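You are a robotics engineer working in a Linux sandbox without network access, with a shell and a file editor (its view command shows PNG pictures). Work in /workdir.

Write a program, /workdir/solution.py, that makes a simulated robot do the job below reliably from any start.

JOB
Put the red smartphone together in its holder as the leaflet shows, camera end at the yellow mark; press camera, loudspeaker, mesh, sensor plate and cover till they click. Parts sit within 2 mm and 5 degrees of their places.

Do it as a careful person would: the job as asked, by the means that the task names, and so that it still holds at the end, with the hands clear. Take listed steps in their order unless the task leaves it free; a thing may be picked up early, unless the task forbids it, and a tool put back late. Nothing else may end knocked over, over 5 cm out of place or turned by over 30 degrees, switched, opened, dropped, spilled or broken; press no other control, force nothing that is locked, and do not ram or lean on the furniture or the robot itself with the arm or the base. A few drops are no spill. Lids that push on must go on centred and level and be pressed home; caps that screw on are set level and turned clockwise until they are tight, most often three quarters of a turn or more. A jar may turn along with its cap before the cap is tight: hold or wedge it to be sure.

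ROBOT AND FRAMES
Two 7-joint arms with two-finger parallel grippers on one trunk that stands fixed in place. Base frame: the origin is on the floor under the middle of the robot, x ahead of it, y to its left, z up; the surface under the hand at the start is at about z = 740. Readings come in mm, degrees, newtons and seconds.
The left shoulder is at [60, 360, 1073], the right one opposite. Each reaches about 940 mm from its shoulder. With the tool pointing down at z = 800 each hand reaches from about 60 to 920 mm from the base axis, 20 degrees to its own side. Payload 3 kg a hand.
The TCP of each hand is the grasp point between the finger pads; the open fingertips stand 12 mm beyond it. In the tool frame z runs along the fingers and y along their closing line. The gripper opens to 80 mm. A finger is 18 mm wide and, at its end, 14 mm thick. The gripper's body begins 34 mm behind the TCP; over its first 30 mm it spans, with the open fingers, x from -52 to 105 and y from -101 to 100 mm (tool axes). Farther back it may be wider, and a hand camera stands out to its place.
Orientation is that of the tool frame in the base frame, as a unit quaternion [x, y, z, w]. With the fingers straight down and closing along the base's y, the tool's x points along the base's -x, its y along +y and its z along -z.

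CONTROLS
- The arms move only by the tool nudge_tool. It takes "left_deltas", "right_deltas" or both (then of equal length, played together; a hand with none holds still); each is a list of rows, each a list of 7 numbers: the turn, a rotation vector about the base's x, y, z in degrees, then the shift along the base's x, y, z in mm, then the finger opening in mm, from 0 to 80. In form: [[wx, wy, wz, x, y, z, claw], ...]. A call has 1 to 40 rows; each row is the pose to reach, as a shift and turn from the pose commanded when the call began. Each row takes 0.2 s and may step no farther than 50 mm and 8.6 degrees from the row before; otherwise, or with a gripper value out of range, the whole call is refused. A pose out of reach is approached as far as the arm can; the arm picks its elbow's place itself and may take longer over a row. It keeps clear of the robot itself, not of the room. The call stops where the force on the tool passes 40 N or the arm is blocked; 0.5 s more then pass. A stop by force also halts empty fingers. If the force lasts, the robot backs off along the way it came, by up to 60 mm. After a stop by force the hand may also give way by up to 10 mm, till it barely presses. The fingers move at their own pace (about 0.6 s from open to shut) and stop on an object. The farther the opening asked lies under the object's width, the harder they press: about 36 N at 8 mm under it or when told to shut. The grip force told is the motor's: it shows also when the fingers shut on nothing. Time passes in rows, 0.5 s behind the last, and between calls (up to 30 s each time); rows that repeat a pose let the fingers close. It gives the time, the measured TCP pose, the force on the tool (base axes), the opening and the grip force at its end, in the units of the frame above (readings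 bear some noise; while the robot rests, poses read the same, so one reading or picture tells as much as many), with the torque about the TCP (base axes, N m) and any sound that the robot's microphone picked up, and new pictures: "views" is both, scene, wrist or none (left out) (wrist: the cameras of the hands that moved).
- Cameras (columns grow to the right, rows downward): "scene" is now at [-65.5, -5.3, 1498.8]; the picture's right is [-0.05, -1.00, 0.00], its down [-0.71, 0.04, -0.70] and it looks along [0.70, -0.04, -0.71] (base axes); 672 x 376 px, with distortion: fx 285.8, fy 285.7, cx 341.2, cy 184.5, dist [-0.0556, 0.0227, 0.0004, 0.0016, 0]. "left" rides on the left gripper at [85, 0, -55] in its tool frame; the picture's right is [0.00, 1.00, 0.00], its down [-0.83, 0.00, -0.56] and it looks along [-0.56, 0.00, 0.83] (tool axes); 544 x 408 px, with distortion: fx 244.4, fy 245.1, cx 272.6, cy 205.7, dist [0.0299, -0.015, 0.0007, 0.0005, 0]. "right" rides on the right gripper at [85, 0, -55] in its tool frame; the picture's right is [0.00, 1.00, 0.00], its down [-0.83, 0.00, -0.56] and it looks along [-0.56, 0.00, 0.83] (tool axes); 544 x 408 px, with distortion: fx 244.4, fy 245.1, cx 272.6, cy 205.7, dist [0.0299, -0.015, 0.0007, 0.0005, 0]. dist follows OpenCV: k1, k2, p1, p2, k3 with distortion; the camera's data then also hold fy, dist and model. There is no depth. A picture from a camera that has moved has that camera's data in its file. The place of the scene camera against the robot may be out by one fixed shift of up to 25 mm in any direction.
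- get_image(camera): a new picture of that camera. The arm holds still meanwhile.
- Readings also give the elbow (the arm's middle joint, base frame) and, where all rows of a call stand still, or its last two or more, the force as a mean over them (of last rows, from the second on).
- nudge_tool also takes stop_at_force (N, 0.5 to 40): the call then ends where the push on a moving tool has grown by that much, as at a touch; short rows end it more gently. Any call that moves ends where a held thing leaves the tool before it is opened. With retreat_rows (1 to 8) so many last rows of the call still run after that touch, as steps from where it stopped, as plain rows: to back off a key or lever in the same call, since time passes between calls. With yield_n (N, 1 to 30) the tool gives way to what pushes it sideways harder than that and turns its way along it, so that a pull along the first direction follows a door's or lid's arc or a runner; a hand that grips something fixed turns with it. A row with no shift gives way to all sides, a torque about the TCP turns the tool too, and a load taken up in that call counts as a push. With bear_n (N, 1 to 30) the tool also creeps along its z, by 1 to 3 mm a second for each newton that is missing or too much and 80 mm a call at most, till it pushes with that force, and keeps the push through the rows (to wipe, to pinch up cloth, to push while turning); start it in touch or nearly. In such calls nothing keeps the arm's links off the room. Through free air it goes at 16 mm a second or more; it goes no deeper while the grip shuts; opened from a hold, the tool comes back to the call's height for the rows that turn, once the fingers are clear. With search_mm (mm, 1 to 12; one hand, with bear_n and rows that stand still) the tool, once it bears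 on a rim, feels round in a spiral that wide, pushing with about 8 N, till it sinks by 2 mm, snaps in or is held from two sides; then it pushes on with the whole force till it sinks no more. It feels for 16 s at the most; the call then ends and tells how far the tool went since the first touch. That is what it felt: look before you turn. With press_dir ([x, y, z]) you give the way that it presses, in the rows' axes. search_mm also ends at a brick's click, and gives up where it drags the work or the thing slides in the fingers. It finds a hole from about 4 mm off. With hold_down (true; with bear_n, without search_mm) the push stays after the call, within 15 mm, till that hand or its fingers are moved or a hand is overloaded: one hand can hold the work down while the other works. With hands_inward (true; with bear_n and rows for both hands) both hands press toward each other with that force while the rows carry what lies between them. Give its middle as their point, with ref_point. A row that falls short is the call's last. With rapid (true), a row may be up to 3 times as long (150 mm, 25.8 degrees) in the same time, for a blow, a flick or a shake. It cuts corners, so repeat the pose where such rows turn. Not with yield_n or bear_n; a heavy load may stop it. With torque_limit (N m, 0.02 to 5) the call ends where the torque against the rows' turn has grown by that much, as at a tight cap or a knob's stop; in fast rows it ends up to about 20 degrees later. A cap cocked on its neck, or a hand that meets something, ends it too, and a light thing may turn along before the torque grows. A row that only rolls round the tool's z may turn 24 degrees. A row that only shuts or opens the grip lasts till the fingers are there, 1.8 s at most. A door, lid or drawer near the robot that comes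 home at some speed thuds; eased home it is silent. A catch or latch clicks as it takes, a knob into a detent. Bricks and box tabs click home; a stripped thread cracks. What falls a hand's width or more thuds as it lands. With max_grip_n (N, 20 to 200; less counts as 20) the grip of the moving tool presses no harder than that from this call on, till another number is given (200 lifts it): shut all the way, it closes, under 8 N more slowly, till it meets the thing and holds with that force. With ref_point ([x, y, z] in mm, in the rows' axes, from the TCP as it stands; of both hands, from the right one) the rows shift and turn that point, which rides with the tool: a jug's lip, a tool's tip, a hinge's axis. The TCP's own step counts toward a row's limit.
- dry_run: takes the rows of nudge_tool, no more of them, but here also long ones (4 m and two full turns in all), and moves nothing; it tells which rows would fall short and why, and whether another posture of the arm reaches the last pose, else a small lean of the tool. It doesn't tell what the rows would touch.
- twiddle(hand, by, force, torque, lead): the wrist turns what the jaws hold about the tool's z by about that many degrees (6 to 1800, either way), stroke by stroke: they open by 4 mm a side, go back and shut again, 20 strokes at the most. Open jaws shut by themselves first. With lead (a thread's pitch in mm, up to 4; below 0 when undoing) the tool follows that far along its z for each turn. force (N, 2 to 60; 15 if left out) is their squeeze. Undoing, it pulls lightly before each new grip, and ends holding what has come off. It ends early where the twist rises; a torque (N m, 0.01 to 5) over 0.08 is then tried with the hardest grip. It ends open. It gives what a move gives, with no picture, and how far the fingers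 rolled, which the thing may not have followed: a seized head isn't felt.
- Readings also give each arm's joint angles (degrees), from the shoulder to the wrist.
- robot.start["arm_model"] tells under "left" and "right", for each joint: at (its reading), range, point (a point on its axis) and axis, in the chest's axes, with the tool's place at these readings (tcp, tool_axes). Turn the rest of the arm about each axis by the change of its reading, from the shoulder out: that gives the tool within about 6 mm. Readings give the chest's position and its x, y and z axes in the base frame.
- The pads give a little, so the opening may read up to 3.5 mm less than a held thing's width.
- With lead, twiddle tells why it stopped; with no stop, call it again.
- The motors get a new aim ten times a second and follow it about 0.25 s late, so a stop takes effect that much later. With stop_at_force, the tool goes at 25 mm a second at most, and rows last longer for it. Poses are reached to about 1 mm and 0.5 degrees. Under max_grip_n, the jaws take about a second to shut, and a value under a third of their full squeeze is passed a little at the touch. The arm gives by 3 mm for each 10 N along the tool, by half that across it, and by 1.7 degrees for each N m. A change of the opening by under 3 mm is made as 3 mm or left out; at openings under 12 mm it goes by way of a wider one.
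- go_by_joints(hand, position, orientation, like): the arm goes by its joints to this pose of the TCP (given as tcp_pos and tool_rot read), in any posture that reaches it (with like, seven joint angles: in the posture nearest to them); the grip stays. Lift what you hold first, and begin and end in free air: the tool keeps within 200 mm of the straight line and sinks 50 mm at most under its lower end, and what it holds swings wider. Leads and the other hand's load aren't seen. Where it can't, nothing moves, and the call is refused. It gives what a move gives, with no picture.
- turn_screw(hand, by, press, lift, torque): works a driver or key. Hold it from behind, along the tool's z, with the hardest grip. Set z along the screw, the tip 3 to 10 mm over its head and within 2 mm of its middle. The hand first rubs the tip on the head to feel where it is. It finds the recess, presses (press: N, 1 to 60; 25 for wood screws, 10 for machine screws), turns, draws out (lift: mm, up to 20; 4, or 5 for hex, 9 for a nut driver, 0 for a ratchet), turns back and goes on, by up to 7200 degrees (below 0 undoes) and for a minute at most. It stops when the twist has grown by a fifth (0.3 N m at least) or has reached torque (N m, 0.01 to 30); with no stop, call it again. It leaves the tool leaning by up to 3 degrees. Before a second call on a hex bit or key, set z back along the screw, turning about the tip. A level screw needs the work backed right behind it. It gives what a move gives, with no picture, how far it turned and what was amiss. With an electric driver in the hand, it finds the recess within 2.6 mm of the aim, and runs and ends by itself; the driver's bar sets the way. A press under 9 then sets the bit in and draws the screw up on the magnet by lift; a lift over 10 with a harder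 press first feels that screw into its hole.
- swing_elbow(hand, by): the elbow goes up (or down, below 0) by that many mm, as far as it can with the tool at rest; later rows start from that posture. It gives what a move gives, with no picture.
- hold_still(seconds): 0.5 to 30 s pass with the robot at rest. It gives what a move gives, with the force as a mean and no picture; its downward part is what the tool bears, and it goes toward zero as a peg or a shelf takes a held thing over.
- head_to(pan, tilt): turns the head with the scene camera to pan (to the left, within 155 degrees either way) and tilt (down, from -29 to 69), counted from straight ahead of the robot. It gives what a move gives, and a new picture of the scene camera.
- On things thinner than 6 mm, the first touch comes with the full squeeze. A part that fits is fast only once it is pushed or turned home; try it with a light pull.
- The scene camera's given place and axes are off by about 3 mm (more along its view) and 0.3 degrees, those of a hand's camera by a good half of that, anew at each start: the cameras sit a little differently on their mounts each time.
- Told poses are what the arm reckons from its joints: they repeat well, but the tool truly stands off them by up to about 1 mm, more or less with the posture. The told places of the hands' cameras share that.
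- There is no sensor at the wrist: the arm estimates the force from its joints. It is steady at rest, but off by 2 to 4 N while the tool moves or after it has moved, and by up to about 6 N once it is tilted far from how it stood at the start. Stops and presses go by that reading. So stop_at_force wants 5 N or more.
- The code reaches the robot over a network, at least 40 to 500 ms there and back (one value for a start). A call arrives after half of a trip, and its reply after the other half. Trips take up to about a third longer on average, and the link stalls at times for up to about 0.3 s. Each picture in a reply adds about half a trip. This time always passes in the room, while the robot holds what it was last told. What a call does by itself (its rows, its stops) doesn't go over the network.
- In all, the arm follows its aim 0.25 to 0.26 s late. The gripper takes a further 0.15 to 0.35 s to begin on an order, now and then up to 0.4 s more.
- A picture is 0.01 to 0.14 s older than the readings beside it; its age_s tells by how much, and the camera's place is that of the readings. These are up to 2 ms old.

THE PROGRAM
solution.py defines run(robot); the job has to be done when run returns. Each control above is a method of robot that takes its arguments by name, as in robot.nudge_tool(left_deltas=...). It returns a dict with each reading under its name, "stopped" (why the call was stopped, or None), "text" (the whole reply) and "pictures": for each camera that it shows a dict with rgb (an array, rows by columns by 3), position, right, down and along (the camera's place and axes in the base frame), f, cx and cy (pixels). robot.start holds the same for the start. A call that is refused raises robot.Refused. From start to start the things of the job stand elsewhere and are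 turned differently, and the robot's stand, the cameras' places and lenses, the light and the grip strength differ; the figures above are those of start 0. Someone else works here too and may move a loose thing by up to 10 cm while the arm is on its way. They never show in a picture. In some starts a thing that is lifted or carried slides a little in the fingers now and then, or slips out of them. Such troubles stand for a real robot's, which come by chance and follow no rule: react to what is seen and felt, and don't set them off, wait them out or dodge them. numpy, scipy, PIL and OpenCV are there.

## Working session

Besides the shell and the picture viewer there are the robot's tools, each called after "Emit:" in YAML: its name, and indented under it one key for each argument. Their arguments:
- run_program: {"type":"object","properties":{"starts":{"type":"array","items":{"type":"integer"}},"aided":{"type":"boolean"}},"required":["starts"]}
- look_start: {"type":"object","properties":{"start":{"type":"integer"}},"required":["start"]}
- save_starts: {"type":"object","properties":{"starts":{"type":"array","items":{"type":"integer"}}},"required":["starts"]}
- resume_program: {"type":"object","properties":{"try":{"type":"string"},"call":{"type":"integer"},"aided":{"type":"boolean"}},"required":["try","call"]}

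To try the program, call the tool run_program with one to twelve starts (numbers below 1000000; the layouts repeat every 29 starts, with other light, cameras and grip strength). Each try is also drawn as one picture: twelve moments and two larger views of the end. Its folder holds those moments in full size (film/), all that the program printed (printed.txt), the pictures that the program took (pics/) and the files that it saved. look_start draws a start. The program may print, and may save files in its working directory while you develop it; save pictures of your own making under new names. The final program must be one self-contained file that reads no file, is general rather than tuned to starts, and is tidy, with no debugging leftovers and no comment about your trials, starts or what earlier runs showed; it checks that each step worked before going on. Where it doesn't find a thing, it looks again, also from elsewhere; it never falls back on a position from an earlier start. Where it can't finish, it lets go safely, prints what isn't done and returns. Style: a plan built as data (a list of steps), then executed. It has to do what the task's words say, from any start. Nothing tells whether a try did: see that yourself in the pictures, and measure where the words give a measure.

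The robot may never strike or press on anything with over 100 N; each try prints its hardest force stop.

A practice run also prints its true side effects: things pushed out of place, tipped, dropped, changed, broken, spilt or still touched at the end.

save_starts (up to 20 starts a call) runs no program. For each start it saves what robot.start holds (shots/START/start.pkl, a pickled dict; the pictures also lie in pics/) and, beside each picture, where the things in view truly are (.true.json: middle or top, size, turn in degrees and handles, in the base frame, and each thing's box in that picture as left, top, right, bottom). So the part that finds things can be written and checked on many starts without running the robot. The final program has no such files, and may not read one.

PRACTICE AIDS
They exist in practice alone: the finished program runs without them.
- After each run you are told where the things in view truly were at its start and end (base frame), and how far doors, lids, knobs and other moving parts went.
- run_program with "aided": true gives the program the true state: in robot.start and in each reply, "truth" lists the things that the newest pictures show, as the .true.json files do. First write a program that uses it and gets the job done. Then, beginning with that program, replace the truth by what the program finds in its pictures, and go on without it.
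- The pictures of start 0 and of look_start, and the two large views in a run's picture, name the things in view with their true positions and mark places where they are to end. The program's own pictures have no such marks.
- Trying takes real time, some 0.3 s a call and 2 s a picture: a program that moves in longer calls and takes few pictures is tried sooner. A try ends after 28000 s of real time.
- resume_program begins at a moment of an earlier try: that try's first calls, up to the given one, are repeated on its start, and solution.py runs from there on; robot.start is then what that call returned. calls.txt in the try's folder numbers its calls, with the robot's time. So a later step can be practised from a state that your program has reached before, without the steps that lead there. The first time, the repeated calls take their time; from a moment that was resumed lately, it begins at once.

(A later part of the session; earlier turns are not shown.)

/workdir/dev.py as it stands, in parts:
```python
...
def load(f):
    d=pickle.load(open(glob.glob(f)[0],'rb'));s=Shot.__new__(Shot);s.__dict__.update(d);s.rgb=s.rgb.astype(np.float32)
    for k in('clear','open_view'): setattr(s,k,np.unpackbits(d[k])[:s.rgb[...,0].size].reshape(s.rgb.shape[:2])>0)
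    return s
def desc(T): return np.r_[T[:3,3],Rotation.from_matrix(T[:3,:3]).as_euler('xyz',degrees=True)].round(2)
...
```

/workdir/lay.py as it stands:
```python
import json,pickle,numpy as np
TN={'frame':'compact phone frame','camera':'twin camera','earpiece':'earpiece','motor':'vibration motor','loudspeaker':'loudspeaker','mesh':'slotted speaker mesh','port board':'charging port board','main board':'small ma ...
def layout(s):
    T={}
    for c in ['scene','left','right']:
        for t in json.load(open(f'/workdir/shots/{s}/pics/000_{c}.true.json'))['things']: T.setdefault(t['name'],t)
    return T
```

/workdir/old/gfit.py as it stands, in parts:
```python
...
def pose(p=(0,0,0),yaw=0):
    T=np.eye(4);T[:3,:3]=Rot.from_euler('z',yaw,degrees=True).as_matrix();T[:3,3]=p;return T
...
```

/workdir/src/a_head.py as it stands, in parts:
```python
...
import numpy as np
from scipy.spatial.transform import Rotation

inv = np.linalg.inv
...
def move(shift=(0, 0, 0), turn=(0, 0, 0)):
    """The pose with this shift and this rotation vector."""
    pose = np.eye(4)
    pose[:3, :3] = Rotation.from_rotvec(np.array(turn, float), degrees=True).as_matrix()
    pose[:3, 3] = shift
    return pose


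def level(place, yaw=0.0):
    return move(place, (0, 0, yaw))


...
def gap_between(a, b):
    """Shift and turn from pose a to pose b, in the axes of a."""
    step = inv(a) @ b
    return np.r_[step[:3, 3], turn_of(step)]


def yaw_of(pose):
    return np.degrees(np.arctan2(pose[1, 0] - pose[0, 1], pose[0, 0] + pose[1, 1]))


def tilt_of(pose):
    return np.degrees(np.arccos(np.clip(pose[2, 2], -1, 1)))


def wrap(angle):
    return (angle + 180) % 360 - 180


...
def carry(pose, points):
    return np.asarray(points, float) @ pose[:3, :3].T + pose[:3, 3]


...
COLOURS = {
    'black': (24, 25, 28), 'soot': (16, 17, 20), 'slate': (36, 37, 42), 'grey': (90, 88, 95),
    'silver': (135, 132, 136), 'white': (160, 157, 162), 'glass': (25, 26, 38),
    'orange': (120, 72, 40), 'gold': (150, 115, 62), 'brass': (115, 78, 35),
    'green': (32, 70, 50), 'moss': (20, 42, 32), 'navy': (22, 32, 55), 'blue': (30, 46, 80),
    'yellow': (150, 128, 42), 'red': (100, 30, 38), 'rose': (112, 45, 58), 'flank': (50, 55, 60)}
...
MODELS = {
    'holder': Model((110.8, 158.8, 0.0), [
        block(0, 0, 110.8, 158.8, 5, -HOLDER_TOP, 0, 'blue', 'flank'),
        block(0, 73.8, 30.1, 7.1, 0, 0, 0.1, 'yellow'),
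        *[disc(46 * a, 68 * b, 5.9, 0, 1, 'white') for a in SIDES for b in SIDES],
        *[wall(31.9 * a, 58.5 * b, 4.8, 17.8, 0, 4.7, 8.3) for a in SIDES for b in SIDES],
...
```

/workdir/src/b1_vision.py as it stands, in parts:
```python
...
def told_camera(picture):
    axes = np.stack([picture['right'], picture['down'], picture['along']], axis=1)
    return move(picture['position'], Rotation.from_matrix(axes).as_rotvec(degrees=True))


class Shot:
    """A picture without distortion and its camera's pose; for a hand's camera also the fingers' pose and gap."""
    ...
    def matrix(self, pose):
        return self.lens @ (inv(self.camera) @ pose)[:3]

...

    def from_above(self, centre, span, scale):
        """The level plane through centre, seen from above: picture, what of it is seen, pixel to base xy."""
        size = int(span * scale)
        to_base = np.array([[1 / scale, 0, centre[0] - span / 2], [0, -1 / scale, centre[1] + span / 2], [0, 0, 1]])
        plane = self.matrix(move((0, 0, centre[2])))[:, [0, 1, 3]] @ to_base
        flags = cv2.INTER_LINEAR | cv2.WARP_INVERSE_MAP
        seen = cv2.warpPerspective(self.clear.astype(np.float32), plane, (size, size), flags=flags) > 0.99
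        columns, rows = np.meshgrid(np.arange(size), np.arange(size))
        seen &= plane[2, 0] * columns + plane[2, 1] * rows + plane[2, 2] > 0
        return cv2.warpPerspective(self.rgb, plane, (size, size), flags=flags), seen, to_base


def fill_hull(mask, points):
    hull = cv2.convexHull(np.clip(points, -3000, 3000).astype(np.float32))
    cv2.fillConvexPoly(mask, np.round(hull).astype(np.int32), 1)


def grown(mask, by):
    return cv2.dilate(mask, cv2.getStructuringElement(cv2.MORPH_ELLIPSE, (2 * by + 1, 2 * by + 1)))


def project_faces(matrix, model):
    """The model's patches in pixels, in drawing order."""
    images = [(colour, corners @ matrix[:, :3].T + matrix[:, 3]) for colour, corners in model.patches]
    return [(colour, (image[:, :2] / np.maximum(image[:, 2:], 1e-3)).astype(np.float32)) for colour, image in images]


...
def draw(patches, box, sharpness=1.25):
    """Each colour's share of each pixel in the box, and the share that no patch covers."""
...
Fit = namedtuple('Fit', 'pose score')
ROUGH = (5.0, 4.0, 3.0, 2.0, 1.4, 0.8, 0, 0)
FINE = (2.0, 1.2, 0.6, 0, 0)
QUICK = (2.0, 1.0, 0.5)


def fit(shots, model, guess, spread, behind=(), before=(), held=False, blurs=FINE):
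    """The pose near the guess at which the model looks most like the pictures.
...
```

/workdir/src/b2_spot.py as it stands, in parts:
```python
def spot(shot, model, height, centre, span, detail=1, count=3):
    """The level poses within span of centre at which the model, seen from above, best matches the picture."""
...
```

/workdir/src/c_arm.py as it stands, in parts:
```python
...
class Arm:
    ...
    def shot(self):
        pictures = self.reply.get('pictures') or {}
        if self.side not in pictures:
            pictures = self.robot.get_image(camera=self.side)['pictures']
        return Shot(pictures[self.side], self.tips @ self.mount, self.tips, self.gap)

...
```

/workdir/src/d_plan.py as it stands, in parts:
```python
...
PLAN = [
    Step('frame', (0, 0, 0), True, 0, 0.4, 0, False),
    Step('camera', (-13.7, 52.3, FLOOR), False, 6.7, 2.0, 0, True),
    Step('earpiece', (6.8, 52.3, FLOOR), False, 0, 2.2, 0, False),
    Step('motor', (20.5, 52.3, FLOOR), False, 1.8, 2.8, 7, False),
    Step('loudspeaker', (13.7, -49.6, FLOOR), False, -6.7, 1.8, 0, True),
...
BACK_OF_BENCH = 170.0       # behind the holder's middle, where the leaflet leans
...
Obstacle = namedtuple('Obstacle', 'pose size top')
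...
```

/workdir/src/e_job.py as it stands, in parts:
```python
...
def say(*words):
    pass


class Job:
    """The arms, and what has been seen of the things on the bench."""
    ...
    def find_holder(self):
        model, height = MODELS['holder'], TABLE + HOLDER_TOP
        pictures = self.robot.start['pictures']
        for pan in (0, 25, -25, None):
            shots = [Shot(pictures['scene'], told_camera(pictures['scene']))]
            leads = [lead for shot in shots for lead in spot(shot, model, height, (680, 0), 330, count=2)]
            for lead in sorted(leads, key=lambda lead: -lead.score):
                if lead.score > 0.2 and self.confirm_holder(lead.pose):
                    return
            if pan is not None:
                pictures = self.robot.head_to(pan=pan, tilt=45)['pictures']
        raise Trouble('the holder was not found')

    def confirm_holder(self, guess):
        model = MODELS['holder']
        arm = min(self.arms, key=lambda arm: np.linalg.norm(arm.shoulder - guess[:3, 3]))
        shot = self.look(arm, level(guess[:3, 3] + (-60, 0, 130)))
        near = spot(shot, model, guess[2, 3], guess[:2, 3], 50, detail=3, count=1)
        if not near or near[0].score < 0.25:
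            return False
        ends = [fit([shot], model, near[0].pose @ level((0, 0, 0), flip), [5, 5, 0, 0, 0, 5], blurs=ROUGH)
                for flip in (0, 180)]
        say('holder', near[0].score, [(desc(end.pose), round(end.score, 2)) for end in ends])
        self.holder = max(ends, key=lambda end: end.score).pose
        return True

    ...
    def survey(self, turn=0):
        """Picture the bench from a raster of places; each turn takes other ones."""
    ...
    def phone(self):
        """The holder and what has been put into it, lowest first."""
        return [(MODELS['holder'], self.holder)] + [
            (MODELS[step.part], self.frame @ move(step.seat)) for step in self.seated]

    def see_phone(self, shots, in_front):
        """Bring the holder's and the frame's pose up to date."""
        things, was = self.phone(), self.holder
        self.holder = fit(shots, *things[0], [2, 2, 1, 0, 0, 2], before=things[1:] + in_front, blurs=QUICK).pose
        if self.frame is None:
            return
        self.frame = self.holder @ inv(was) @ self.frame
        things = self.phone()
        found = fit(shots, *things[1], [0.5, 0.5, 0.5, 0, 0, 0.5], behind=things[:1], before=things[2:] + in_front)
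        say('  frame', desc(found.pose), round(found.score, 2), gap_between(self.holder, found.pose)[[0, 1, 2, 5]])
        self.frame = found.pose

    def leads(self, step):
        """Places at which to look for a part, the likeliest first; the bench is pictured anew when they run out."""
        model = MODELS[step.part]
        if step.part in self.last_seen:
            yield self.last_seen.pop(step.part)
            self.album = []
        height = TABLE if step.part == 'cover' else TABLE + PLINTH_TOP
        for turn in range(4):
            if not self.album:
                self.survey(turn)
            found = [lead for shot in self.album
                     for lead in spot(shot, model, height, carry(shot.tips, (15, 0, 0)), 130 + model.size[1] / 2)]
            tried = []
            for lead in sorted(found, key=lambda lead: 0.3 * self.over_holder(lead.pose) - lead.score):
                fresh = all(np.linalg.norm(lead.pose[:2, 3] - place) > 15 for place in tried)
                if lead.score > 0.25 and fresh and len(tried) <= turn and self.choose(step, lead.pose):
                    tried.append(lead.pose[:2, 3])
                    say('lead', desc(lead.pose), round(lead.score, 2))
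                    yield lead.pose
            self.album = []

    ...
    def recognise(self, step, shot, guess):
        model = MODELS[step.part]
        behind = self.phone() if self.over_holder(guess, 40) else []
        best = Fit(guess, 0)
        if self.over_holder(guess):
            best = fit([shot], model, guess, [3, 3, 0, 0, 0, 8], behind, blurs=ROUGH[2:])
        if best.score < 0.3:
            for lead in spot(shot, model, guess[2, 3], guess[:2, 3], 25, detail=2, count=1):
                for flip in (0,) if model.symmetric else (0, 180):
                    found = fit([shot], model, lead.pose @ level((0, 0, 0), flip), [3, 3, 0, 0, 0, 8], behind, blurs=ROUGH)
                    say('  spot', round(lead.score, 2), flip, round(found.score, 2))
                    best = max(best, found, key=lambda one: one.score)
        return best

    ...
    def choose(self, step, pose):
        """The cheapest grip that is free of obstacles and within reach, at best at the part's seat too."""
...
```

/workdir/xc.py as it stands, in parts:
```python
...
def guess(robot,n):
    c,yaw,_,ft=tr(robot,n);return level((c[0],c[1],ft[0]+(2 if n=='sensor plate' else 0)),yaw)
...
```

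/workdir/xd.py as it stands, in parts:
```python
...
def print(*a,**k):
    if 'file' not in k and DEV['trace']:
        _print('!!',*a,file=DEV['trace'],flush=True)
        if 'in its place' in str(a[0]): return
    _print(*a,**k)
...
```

View /workdir/m.png

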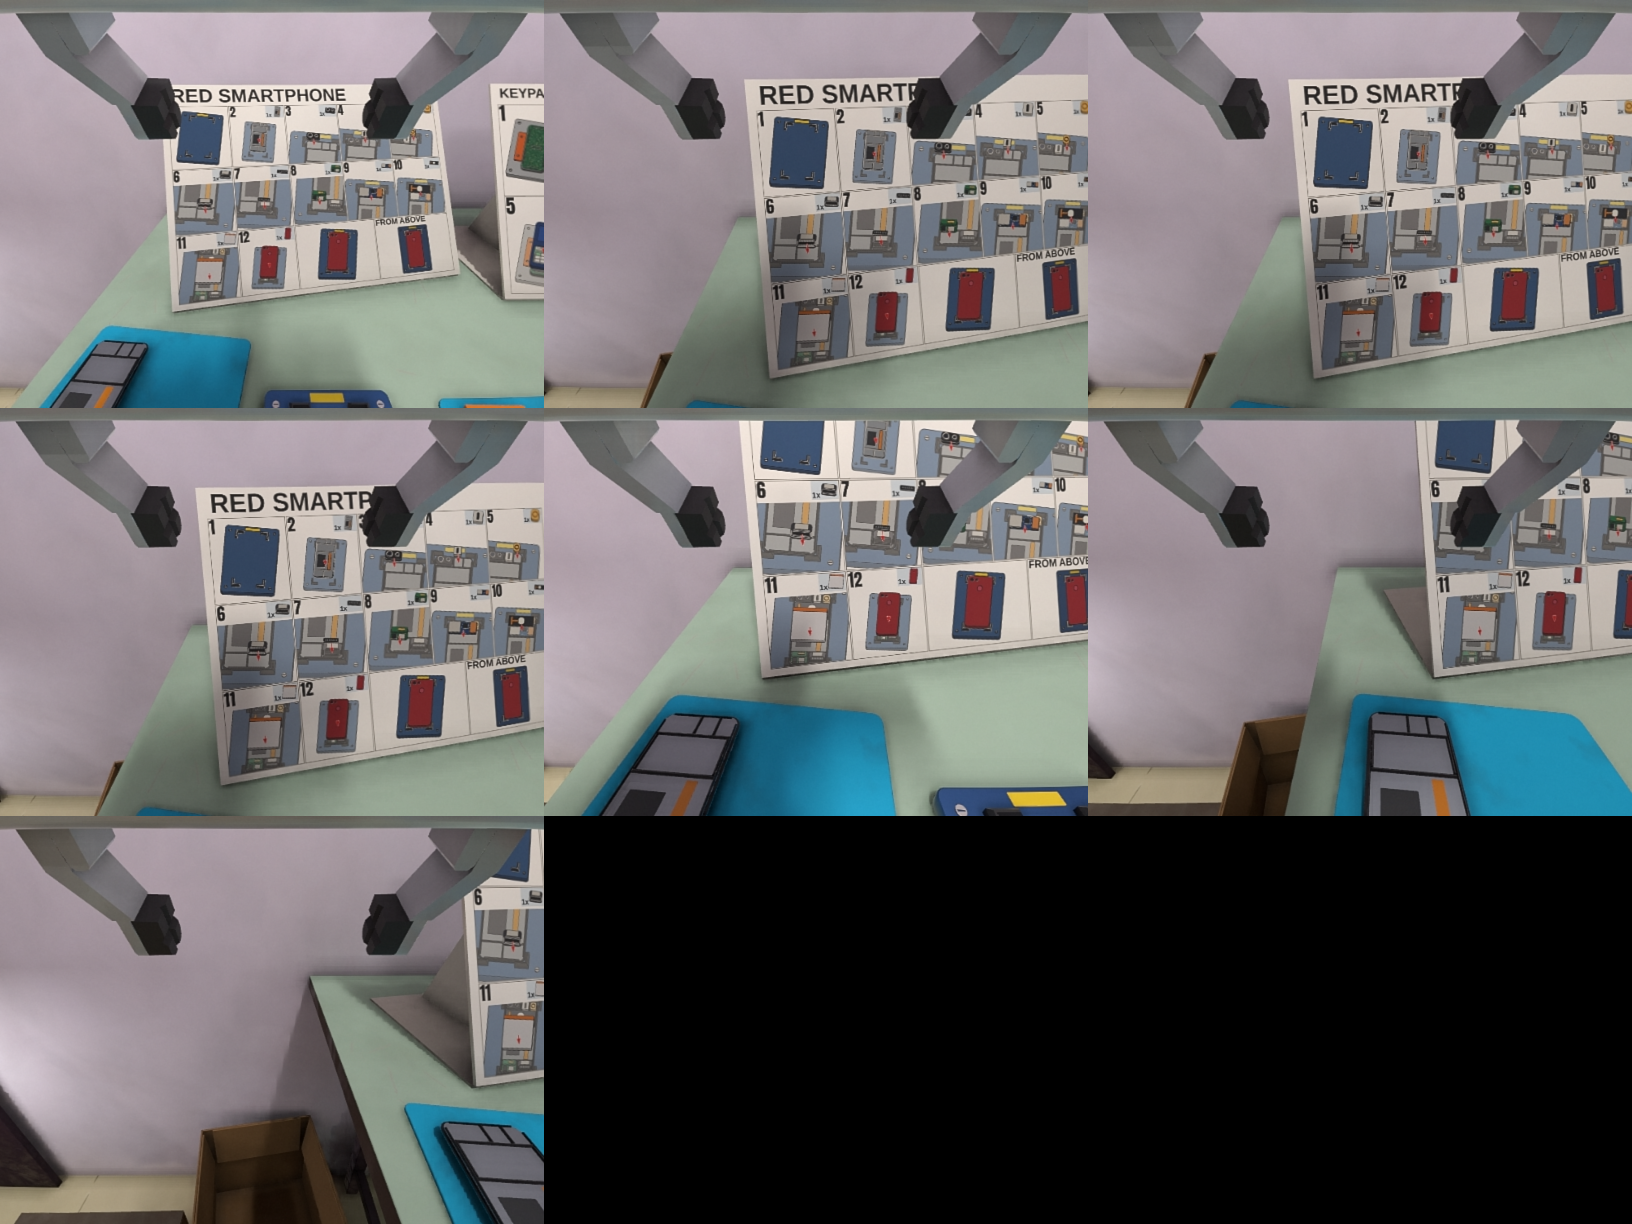

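```bash
cd /workdir && ls runs/014_start0/*.pkl | sed 's#.*/##' | tr '\n' ' '; cat > t6.py <<'E'
from dev import *
import time,cProfile,pstats
S=[load(f) for f in sorted(glob.glob('runs/014_start0/s*pkl'))]
H=level((747,-30,752),-90)
def T(name,f):
    t=time.time();r=f();print(name,round(time.time()-t,2));return r
a,b=S[21],S[22]
T('holder',lambda:fit([a,b],MODELS['holder'],H,[2,2,1,0,0,2],before=[(MODELS['frame'],H)],blurs=QUICK))
T('frame',lambda:fit([a,b],MODELS['frame'],H,[2,2,1,0,0,2],behind=[(MODELS['holder'],H)]))
for n in('earpiece','loudspeaker','main board','battery'):
    T(n,lambda:[spot(s,MODELS[n],750,carry(s.tips,(15,0,0)),130+MODELS[n].size[1]/2) for s in S[5:13]])
T('local',lambda:spot(S[19],MODELS['camera'],750,(711,-172),25,2,1))
T('fit',lambda:fit([S[19]],MODELS['camera'],level((711,-172,750),-90),[3,3,0,0,0,8],blurs=ROUGH))
p=cProfile.Profile();p.enable();fit([a,b],MODELS['frame'],H,[2,2,1,0,0,2],behind=[(MODELS['holder'],H)]);p.disable();pstats.Stats(p).sort_stats('tottime').print_stats(8)
E
python3 t6.py | cut -c1-150; nproc; python3 -c "import cv2;print(cv2.getNumThreads())"
```

```text
s001_start.pkl s002_start.pkl s003_start.pkl s004_start.pkl s005_start.pkl s006_frame.pkl s007_frame.pkl s008_frame.pkl s009_frame.pkl s010_frame.pkl s011_frame.pkl s012_frame.pkl s013_frame.pkl s014_frame.pkl s015_frame.pkl s016_frame.pkl s017_frame.pkl s018_frame.pkl s019_frame.pkl s020_frame.pkl s021_camera.pkl s022_camera.pkl s023_camera.pkl s024_camera.pkl s025_camera.pkl s026_camera.pkl s027_camera.pkl s028_earpiece.pkl s029_earpiece.pkl s030_earpiece.pkl s031_earpiece.pkl s032_earpiece.pkl s033_earpiece.pkl s034_earpiece.pkl s035_motor.pkl s036_motor.pkl s037_motor.pkl s038_motor.pkl s039_motor.pkl s040_motor.pkl s041_motor.pkl s042_loudspeaker.pkl s043_loudspeaker.pkl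 s044_loudspeaker.pkl s045_loudspeaker.pkl s046_loudspeaker.pkl s047_loudspeaker.pkl s048_loudspeaker.pkl s049_mesh.pkl s050_mesh.pkl s051_mesh.pkl s052_mesh.pkl s053_mesh.pkl s054_mesh.pkl s055_mesh.pkl s056_port_board.pkl s057_port_board.pkl s058_port_board.pkl s059_port_board.pkl s060_port_board.pkl s061_port_board.pkl s062_port_board.pkl s063_main_board.pkl s064_main_board.pkl s065_main_board.pkl s066_main_board.pkl s067_main_board.pkl s068_main_board.pkl s069_main_board.pkl s070_sensor_plate.pkl s071_sensor_plate.pkl s072_sensor_plate.pkl s073_sensor_plate.pkl s074_sensor_plate.pkl s075_sensor_plate.pkl s076_sensor_plate.pkl s077_battery.pkl s078_battery.pkl s079_battery.pkl s080_battery.pkl s081_battery.pkl s082_battery.pkl s083_battery.pkl s084_cover.pkl s085_cover.pkl s086_cover.pkl s087_cover.pkl s088_cover.pkl s089_cover.pkl s090_cover.pkl holder 0.07
frame 0.11
earpiece 6.71
loudspeaker 12.59
main board 4.77
battery 3.7
local 1.32
fit 0.0
         51865 function calls in 0.123 seconds

   Ordered by: internal time
   List reduced from 152 to 8 due to restriction <8>

   ncalls  tottime  percall  cumtime  percall filename:lineno(function)
       70    0.039    0.001    0.066    0.001 /workdir/src/b1_vision.py:73(draw)
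     4464    0.010    0.000    0.010    0.000 {method 'reduce' of 'numpy.ufunc' objects}
       10    0.009    0.001    0.100    0.010 /workdir/src/b1_vision.py:144(linearise)
      128    0.009    0.000    0.009    0.000 {GaussianBlur}
       70    0.007    0.000    0.008    0.000 /workdir/src/b1_vision.py:63(project_faces)
       70    0.007    0.000    0.016    0.000 /workdir/src/b1_vision.py:133(edges)
       20    0.004    0.000    0.004    0.000 {dilate}


2
2
```

```bash
cd /workdir && sed -i 's/a,b=S\[21\],S\[22\]/a,b=S[23],S[24]/; s/S\[19\]/S[20]/g; /^for n in/,+1d' t6.py && python3 t6.py | cut -c1-150
```

```text
holder 0.35
frame 0.68
local 1.3
fit 0.05
         58917 function calls in 0.697 seconds

   Ordered by: internal time
   List reduced from 152 to 8 due to restriction <8>

   ncalls  tottime  percall  cumtime  percall filename:lineno(function)
       70    0.144    0.002    0.210    0.003 /workdir/src/b1_vision.py:73(draw)
       10    0.143    0.014    0.624    0.062 /workdir/src/b1_vision.py:144(linearise)
      128    0.097    0.001    0.097    0.001 {GaussianBlur}
       70    0.093    0.001    0.193    0.003 /workdir/src/b1_vision.py:133(edges)
     5085    0.053    0.000    0.053    0.000 {method 'reduce' of 'numpy.ufunc' objects}
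       50    0.031    0.001    0.237    0.005 /workdir/src/b1_vision.py:139(layers)
```

```bash
cd /workdir && cat > src/b2_spot.py <<'E'

def spot(views, model, height, span, detail=1, count=3):
    """The level poses at which the model, seen from above, best matches the pictures; the best first.

    Each view is a shot and the place round which to search it, as far as span.
    """
    scale = detail * min(1.0, 15 / np.sqrt(model.size[0] * model.size[1]) + 0.1)
    margin = max(4.0, 3 / scale)
    half = int((np.hypot(*model.size[:2]) / 2 + margin) * scale) + 2
    size = fft.next_fast_len(2 * int(span * scale + half), real=True)
    images, seen, to_base = map(np.array, zip(*(
        shot.from_above((*centre[:2], height + model.size[2]), size, scale) for shot, centre in views)))
    images = np.moveaxis(images, 3, 0) * seen
    colours, power, seen = (fft.rfft2(field.astype(np.float32)) for field in (images, (images ** 2).sum(axis=0), seen))

    def mask(kernel):
        return fft.rfft2(kernel.astype(np.float32), (size, size)).conj()[..., None, :, :]

    def sums(spectrum):
        return fft.irfft2(spectrum, (size, size))[..., :size - 2 * half, :size - 2 * half]

    best, best_yaw = np.zeros((2, len(views), size - 2 * half, size - 2 * half), np.float32)
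    for yaw in range(0, 180 if model.symmetric else 360, 15 // detail):
        view = np.array([[scale, 0, 0, half], [0, -scale, 0, half], [0, 0, 0, 1]]) @ level((0, 0, 0), yaw)
        shares, rest = draw(project_faces(view, model), (0, 0, 2 * half + 1, 2 * half + 1), 0.8)
        window = grown((rest < 0.5).astype(np.uint8), int(margin * scale))
        drawn = sum(np.multiply.outer(COLOURS[name], share) for name, share in shares.items())
        # Within the window the picture is taken as gain * drawn + rest * ground, with any colour for the ground.
        whole = mask(window)
        area, total = np.maximum(sums(seen * whole), 1), sums(power * whole)
        ground, ground_area = sums(colours * mask(window * rest)), np.maximum(sums(seen * mask(window * rest ** 2)), 1)
        shared = sums(seen * mask(window * rest * drawn))
        match = sums((colours * mask(window * drawn)).sum(axis=0)) - (shared * ground).sum(axis=0) / ground_area
        strength = sums(seen * mask(window * (drawn ** 2).sum(axis=0))) - (shared ** 2).sum(axis=0) / ground_area
        gain = np.clip(match / np.maximum(strength, 1), 0.7, 2.2)
        misfit = total - (ground ** 2).sum(axis=0) / ground_area - 2 * gain * match + gain ** 2 * strength
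        contrast = total - (sums(colours * whole) ** 2).sum(axis=0) / area
        score = (contrast - misfit) / (np.abs(contrast) + GRAIN * area) * np.clip(2.5 * area / int(window.sum()) - 1.5, 0, 1)
        best_yaw[score > best] = yaw
        best = np.maximum(best, score)
    found = []
    for scores, yaws, plane, _ in [(*view, n) for view in zip(best, best_yaw, to_base) for n in range(count)]:
        row, column = map(int, np.unravel_index(scores.argmax(), scores.shape))
        place = (plane @ (column + half, row + half, 1))[:2]
        found.append(Fit(level((*place, height), yaws[row, column]), float(scores[row, column])))
        cv2.circle(scores, (column, row), half, 0, -1)
    return sorted(found, key=lambda lead: -lead.score)
E
python3 - <<'E'
s=open('/workdir/src/a_head.py').read()
s=s.replace("from scipy.spatial","from scipy import fft\nfrom scipy.spatial")
open('/workdir/src/a_head.py','w').write(s)
s=open('/workdir/src/b1_vision.py').read()
old=s[s.index("    def from_above"):s.index("def fill_hull")]
new='''    def from_above(self, centre, size, scale):
        """The level plane through centre, seen from above: picture, what of it is seen, pixel to base xy."""
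        to_base = np.array([[1, 0, centre[0] * scale - size / 2], [0, -1, centre[1] * scale + size / 2], [0, 0, scale]]) / scale
        plane = self.matrix(move((0, 0, centre[2])))[:, [0, 1, 3]] @ to_base
        flags = cv2.INTER_LINEAR | cv2.WARP_INVERSE_MAP
        seen = cv2.warpPerspective(self.clear.astype(np.float32), plane, (size, size), flags=flags) > 0.99
        columns, rows = np.meshgrid(np.arange(size), np.arange(size))
        seen &= plane[2, 0] * columns + plane[2, 1] * rows + plane[2, 2] > 0
        image = cv2.warpPerspective(self.rgb, plane, (size, size), flags=flags)
        return cv2.GaussianBlur(image, (0, 0), 0.7), seen, to_base


'''
s=s.replace(old,new)
s=s.replace("QUICK = (2.0, 1.0, 0.5)\n","QUICK = (2.0, 1.0, 0.5)\nGRAIN = 60.0                # the contrast of a bare surface, per pixel\n")
open('/workdir/src/b1_vision.py','w').write(s)
s=open('/workdir/src/e_job.py').read()
s=s.replace("""            shots = [Shot(pictures['scene'], told_camera(pictures['scene']))]
            leads = [lead for shot in shots for lead in spot(shot, model, height, (680, 0), 330, count=2)]
            for lead in sorted(leads, key=lambda lead: -lead.score):
""","""            shot = Shot(pictures['scene'], told_camera(pictures['scene']))
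            for lead in spot([(shot, (680, 0))], model, height, 330):
""")
s=s.replace("""        near = spot(shot, model, guess[2, 3], guess[:2, 3], 50, detail=3, count=1)
        if not near or near[0].score < 0.25:""","""        near = spot([(shot, guess[:2, 3])], model, guess[2, 3], 50, detail=3)
        if near[0].score < 0.25:""")
s=s.replace("""            found = [lead for shot in self.album
                     for lead in spot(shot, model, height, carry(shot.tips, (15, 0, 0)), 130 + model.size[1] / 2)]
""","""            found = spot([(shot, carry(shot.tips, (15, 0, 0))) for shot in self.album], model, height, 120 + model.size[1] / 2)
""")
s=s.replace("""            for lead in spot(shot, model, guess[2, 3], guess[:2, 3], 25, detail=2, count=1):
""","""            for lead in spot([(shot, guess[:2, 3])], model, guess[2, 3], 25, detail=2, count=1):
""")
s=s.replace("""        things, was = self.phone(), self.holder
        self.holder = fit(shots, *things[0], [2, 2, 1, 0, 0, 2], before=things[1:] + in_front, blurs=QUICK).pose
        if self.frame is None:
            return
        self.frame = self.holder @ inv(was) @ self.frame
        things = self.phone()
        found = fit(shots, *things[1], [0.5, 0.5, 0.5, 0, 0, 0.5], behind=things[:1], before=things[2:] + in_front)
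        say('  frame', desc(found.pose), round(found.score, 2), gap_between(self.holder, found.pose)[[0, 1, 2, 5]])
        self.frame = found.pose
""","""        things = self.phone()
        first = 0 if in_front[0][0].size[1] > 100 else 1    # a thing as large as the frame leaves only the holder to see
        model, was = things[first]
        found = fit(shots, model, was, [2, 2, 1, 0, 0, 2], things[:first], things[first + 1:] + in_front, blurs=QUICK + (0,))
        say('  phone', first, desc(found.pose), round(found.score, 2))
        self.holder = found.pose @ inv(was) @ self.holder
        if self.seated:
            self.frame = found.pose @ inv(was) @ self.frame
""")
open('/workdir/src/e_job.py','w').write(s)
E
cat > t2.py <<'E'
from dev import *
from lay import *
import time
for r in sorted(glob.glob('runs/011_*'))[4:]:
    T=pickle.load(open(r+'/truth.pkl','rb'));S=[load(f) for f in sorted(glob.glob(r+'/s*survey.pkl'))]
    out=[];t=time.time()
    for n in TN:
        c=T[TN[n]];z=740 if n=='cover' else 750
        C=spot([(s,s.camera[:3,3]+(100,0,0)) for s in S],MODELS[n],z,120+MODELS[n].size[1]/2)
        ok=[f for f in C if np.hypot(*(f.pose[:2,3]-c['centre'][:2]))<12]
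        bad=[f for f in C if np.hypot(*(f.pose[:2,3]-c['centre'][:2]))>=12]
        a=max(ok,key=lambda f:f.score) if ok else None;b=max(bad,key=lambda f:f.score) if bad else None
        who=min(T,key=lambda k:np.hypot(*(b.pose[:2,3]-T[k]['centre'][:2]))) if b else ''
        if b and np.hypot(*(b.pose[:2,3]-T[who]['centre'][:2]))>15: who='?%d,%d'%tuple(b.pose[:2,3])
        out.append(f"{n[:6]} "+(f"{a.score:.2f}[{np.hypot(*(a.pose[:2,3]-c['centre'][:2])):.0f},{wrap(yaw_of(a.pose)-c['yaw']):.0f}]" if a else 'MISS')+(f"/{b.score:.2f}"+(f'({who[-8:]})' if not a or b.score>a.score-.1 else '') if b else ''))
    print(r[9:],round(time.time()-t),'; '.join(out),flush=True)
E
python3 t2.py
```

```text
start22 5 frame 0.43[2,6]/0.10; camera 0.62[0,6]/0.27; earpie 0.88[1,179]/0.61; motor 0.92[1,-175]/0.66; loudsp 0.88[0,-1]/0.64; mesh 0.57[1,-178]/0.65(dspeaker); port b 0.74[1,5]/0.41; main b 0.57[1,0]/0.42; sensor 0.72[1,4]/0.05; batter 0.73[1,4]/0.46; cover 0.49[3,-171]/0.00
start28 4 frame 0.36[1,5]/0.40(?937,169); camera 0.48[1,-8]/0.26; earpie 0.77[1,-180]/0.58; motor 0.88[1,-174]/0.56; loudsp 0.86[1,-0]/0.62; mesh 0.52[3,-162]/0.64(dspeaker); port b 0.83[1,6]/0.41; main b 0.46[3,1]/0.40(469,-102); sensor 0.73[1,5]/0.11; batter 0.79[1,5]/0.44; cover 0.69[3,-3]/0.48
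start3 5 frame 0.44[5,-1]/0.12; camera 0.26[1,-11]/0.37(dspeaker); earpie 0.81[0,177]/0.63; motor 0.85[0,-177]/0.63; loudsp 0.74[0,-3]/0.64; mesh 0.78[1,-180]/0.48; port b 0.84[1,3]/0.42; main b 0.87[1,-2]/0.39; sensor 0.87[1,2]/0.08; batter 0.68[1,2]/0.44; cover 0.51[7,2]/0.33
start8 5 frame 0.50[3,-2]/0.12; camera 0.73[1,2]/0.29; earpie 0.85[0,175]/0.61; motor 0.92[0,-179]/0.73; loudsp 0.84[1,-5]/0.63; mesh 0.73[1,178]/0.52; port b 0.84[0,1]/0.41; main b 0.81[2,-4]/0.40; sensor 0.90[1,0]/0.06; batter 0.74[1,0]/0.44; cover 0.72[7,0]/0.05
```

```bash
cd /workdir && sed -i 's#15 // detail#10 // detail#' src/b2_spot.py && python3 - <<'E'
s=open('/workdir/src/e_job.py').read()
s=s.replace("""                if lead.score > 0.25 and fresh and len(tried) <= turn and self.choose(step, lead.pose):
""","""                on_bench = carry(inv(self.holder), lead.pose[:3, 3])[1] < BACK_OF_BENCH
                if lead.score > 0.2 and fresh and on_bench and len(tried) <= turn + 1 and self.choose(step, lead.pose):
""")
open('/workdir/src/e_job.py','w').write(s)
E
cat > t7.py <<'E'
from dev import *
from lay import *
import time
H=pickle.load(open('holders.pkl','rb'))
class R: pass
for s in range(29):
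    r=R();r.start=pickle.load(open(f'shots/{s}/start.pkl','rb'));J=Job(r);T=layout(s)
    y=min((-30,20,70),key=lambda v:abs(v-H[s][0][1]))
    J.holder=J.frame=level((747.5,y,752),-90) if s!=28 else level((692,14,752),-48)
    out=[];t=time.time()
    for st in PLAN:
        if TN[st.part] not in T: continue
        c=T[TN[st.part]];P=level((*c['centre'][:2],740 if st.part=='cover' else 750),c['yaw'])
        if st.part!='cover': J.stands[st.part]=Obstacle(P,.8*MODELS[st.part].size,750)
        g=J.choose(st,P)
        if not g: out.append(st.part[:5]+' NONE');continue
        J.arm=g.arm;lean=np.degrees(np.arcsin(g.hold[2,0]))*-1;off=g.hold[1,3] if st.across else 0
        tip=tilt_of(g.tips@inv(g.hold))
        out.append(f"{st.part[:3]} {g.arm.side[0]}{yaw_of(g.hold):.0f}"+(f" l{lean:.0f}" if abs(lean)>1 else '')+(f" o{off:.0f}" if off else '')+(f" t{tip:.0f}" if tip>.5 else '')+(f" h{g.hinge}" if g.hinge!=0 else '')+(' tight' if g.opening<MODELS[st.part].size[0 if st.across else 1]+8 else ''))
    print(s,'; '.join(out))
print(time.time()-t)
E
python3 t7.py
```

```text
0 fra l90; cam r180 h8; ear r180 h6; mot r180 h7; lou r180; mes r180; por r180; mai r90; sen r90; bat r90; cov r90
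1 fra l90; cam r180 h8; ear r180 h6; mot r180 h7; lou r180; mes r180; por r180; mai r90 l-5; sen r90; bat r90 l-5; cov r-90 tight
2 fra l90; cam r180 h8; ear r180 h6; mot r180 h7; lou r180; mes r180; por r180; mai r90; sen r90; bat r90; cover NONE
3 fra l90; cam l0; ear l0 h2; mot l0 h7; lou l0; mes l0; por r180; mai r-90 l20; sen l90 l-15; bat r90 l-5; cov l-90
4 fra l90; cam r180 h8; ear r180 h6; mot r180 h7; lou r180; mes r180; por r180; mai r90; sen r90; bat r90; cov r-90 l5 o38
5 fra l90; cam l0 l-15 t2; ear l0 l-10 h4; mot r180 h9; lou r180; mes r180; por r180; mai r90 l-10; sen r90 l-10; bat r90; cov r-90
6 fra l90; cam r180 h8; ear r180 h6; mot r180 h7; lou r180; mes r180; por r180; mai r90 l-5; sen r90; bat r90 l-5; cov r-90
7 fra l90; cam r180 h8; ear r180 h6; mot r180 h7; lou r180; mes r180; por r180; mai r90; sen r90; bat r90; cov r-90
8 fra l90; cam r180 l-10 h10; ear r180 l-5 h10; mot r180 l-5 h7; lou r180; mes r180; por r180; mai r90 l-10; sen r90 l-10; bat r90; cov r90
9 fra l90; cam r180 h8; ear r180 h6; mot r180 h7; lou r180; mes r180; por r180; mai r90; sen r90; bat r90; cov r90
10 fra l90; cam r180 h8; ear r180 h6; mot r180 h7; lou r180; mes r180; por r180; mai r90; sen r90; bat r90; cov l90 l-5 o-19 tight
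11 fra l90; cam r180 h8; ear r180 h6; mot r180 h7; lou r180; mes r180; por r180; mai r90; sen r90; bat r90; cov l90 l20 o38 hNone
12 fra l90; cam r180 h8; ear r180 h6; mot r180 h7; lou r180; mes r180; por r180; mai r90; sen r90; bat r90; cover NONE
13 fra l90; cam l0; ear l0 h2; mot l0 h7; lou l0; mes l0; por r180; mai r-90 l20; sen r-90 l20; bat r90 l-5; cov l90 o38
14 fra l90; cam r180 h8; ear r180 h6; mot r180 h7; lou r180; mes r180; por r180; mai r90 l-5; sen r90; bat r90 l-5; cov l90
15 fra l90; cam l0 t6; ear l0 h2; mot l0 h7; lou l0; mes l0; por r180; mai r-90 l20; sen r-90 l20; bat r90 l-15; cov l-90
16 fra l90; cam r180 h8; ear r180 h6; mot r180 h7; lou r180; mes r180; por r180; mai r90; sen r90; bat r90; cov r-90
17 fra l90; cam r180 h8; ear r180 h6; mot r180 h7; lou r180; mes r180; por r180; mai r90; sen r90; bat r90; cov r90
18 fra l90; cam l0; ear l0 h2; mot l0 h7; lou l0; mes l0; por r180; mai r-90 l20; sen r-90 l20; bat r90 l-5; cov l-90
19 fra l90; cam r180 h8; ear r180 h6; mot r180 h7; lou r180; mes r180; por r180; mai r90 l-5; sen r90; bat r90; cov r90
20 fra l90; cam l0 l-5 t8; ear l0 l-10; mot l0 h7; lou l0; mes l0; por r180; mai r-90 l20; sen r-90 l20; bat r-90 l20; cov l-90 l-10 o-19
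21 fra l90; cam l0 l-10 h2; ear l0 l-5 h6; mot r180 h9; lou r180; mes r180; por r180; mai r90 l-10; sen r90 l-10; bat r90; cov r90
22 fra l90; cam r180 h8; ear r180 h6; mot r180 h7; lou r180; mes r180; por r180; mai r90 l-5; sen r90; bat r90 l-5; cover NONE
23 fra l90; cam r180 h8; ear r180 h6; mot r180 h7; lou r180; mes r180; por r180; mai r90 l-5; sen r90; bat r90 l-5; cov r-90
24 fra l90; cam r180 h8; ear r180 h6; mot r180 h7; lou r180; mes r180; por r180; mai r90 l-5; sen r90; bat r90 l-5; cov r-90
25 fra l90; cam r180 h8; ear r180 h6; mot r180 h7; lou r180; mes r180; por r180; mai r90; sen r90; bat r90; cov r-90 o-19
26 fra l90; cam l0; ear l0 h2; mot l0 h7; lou l0; mes l0; por r180; mai r-90 l20; sen l90 l-15; bat r90 l-5; cov l-90
27 fra l90; cam r180 h8; ear r180 h6; mot r180 h7; lou r180; mes r180; por r180; mai r90; sen r90; bat r90; cov r90
28 fra r90; cam r0; ear r0; mot r0 h7; lou r0; mes r0; por r0; main  NONE; sen r90 l-10; bat r90 l-10; cov r-90
0.40055298805236816
```

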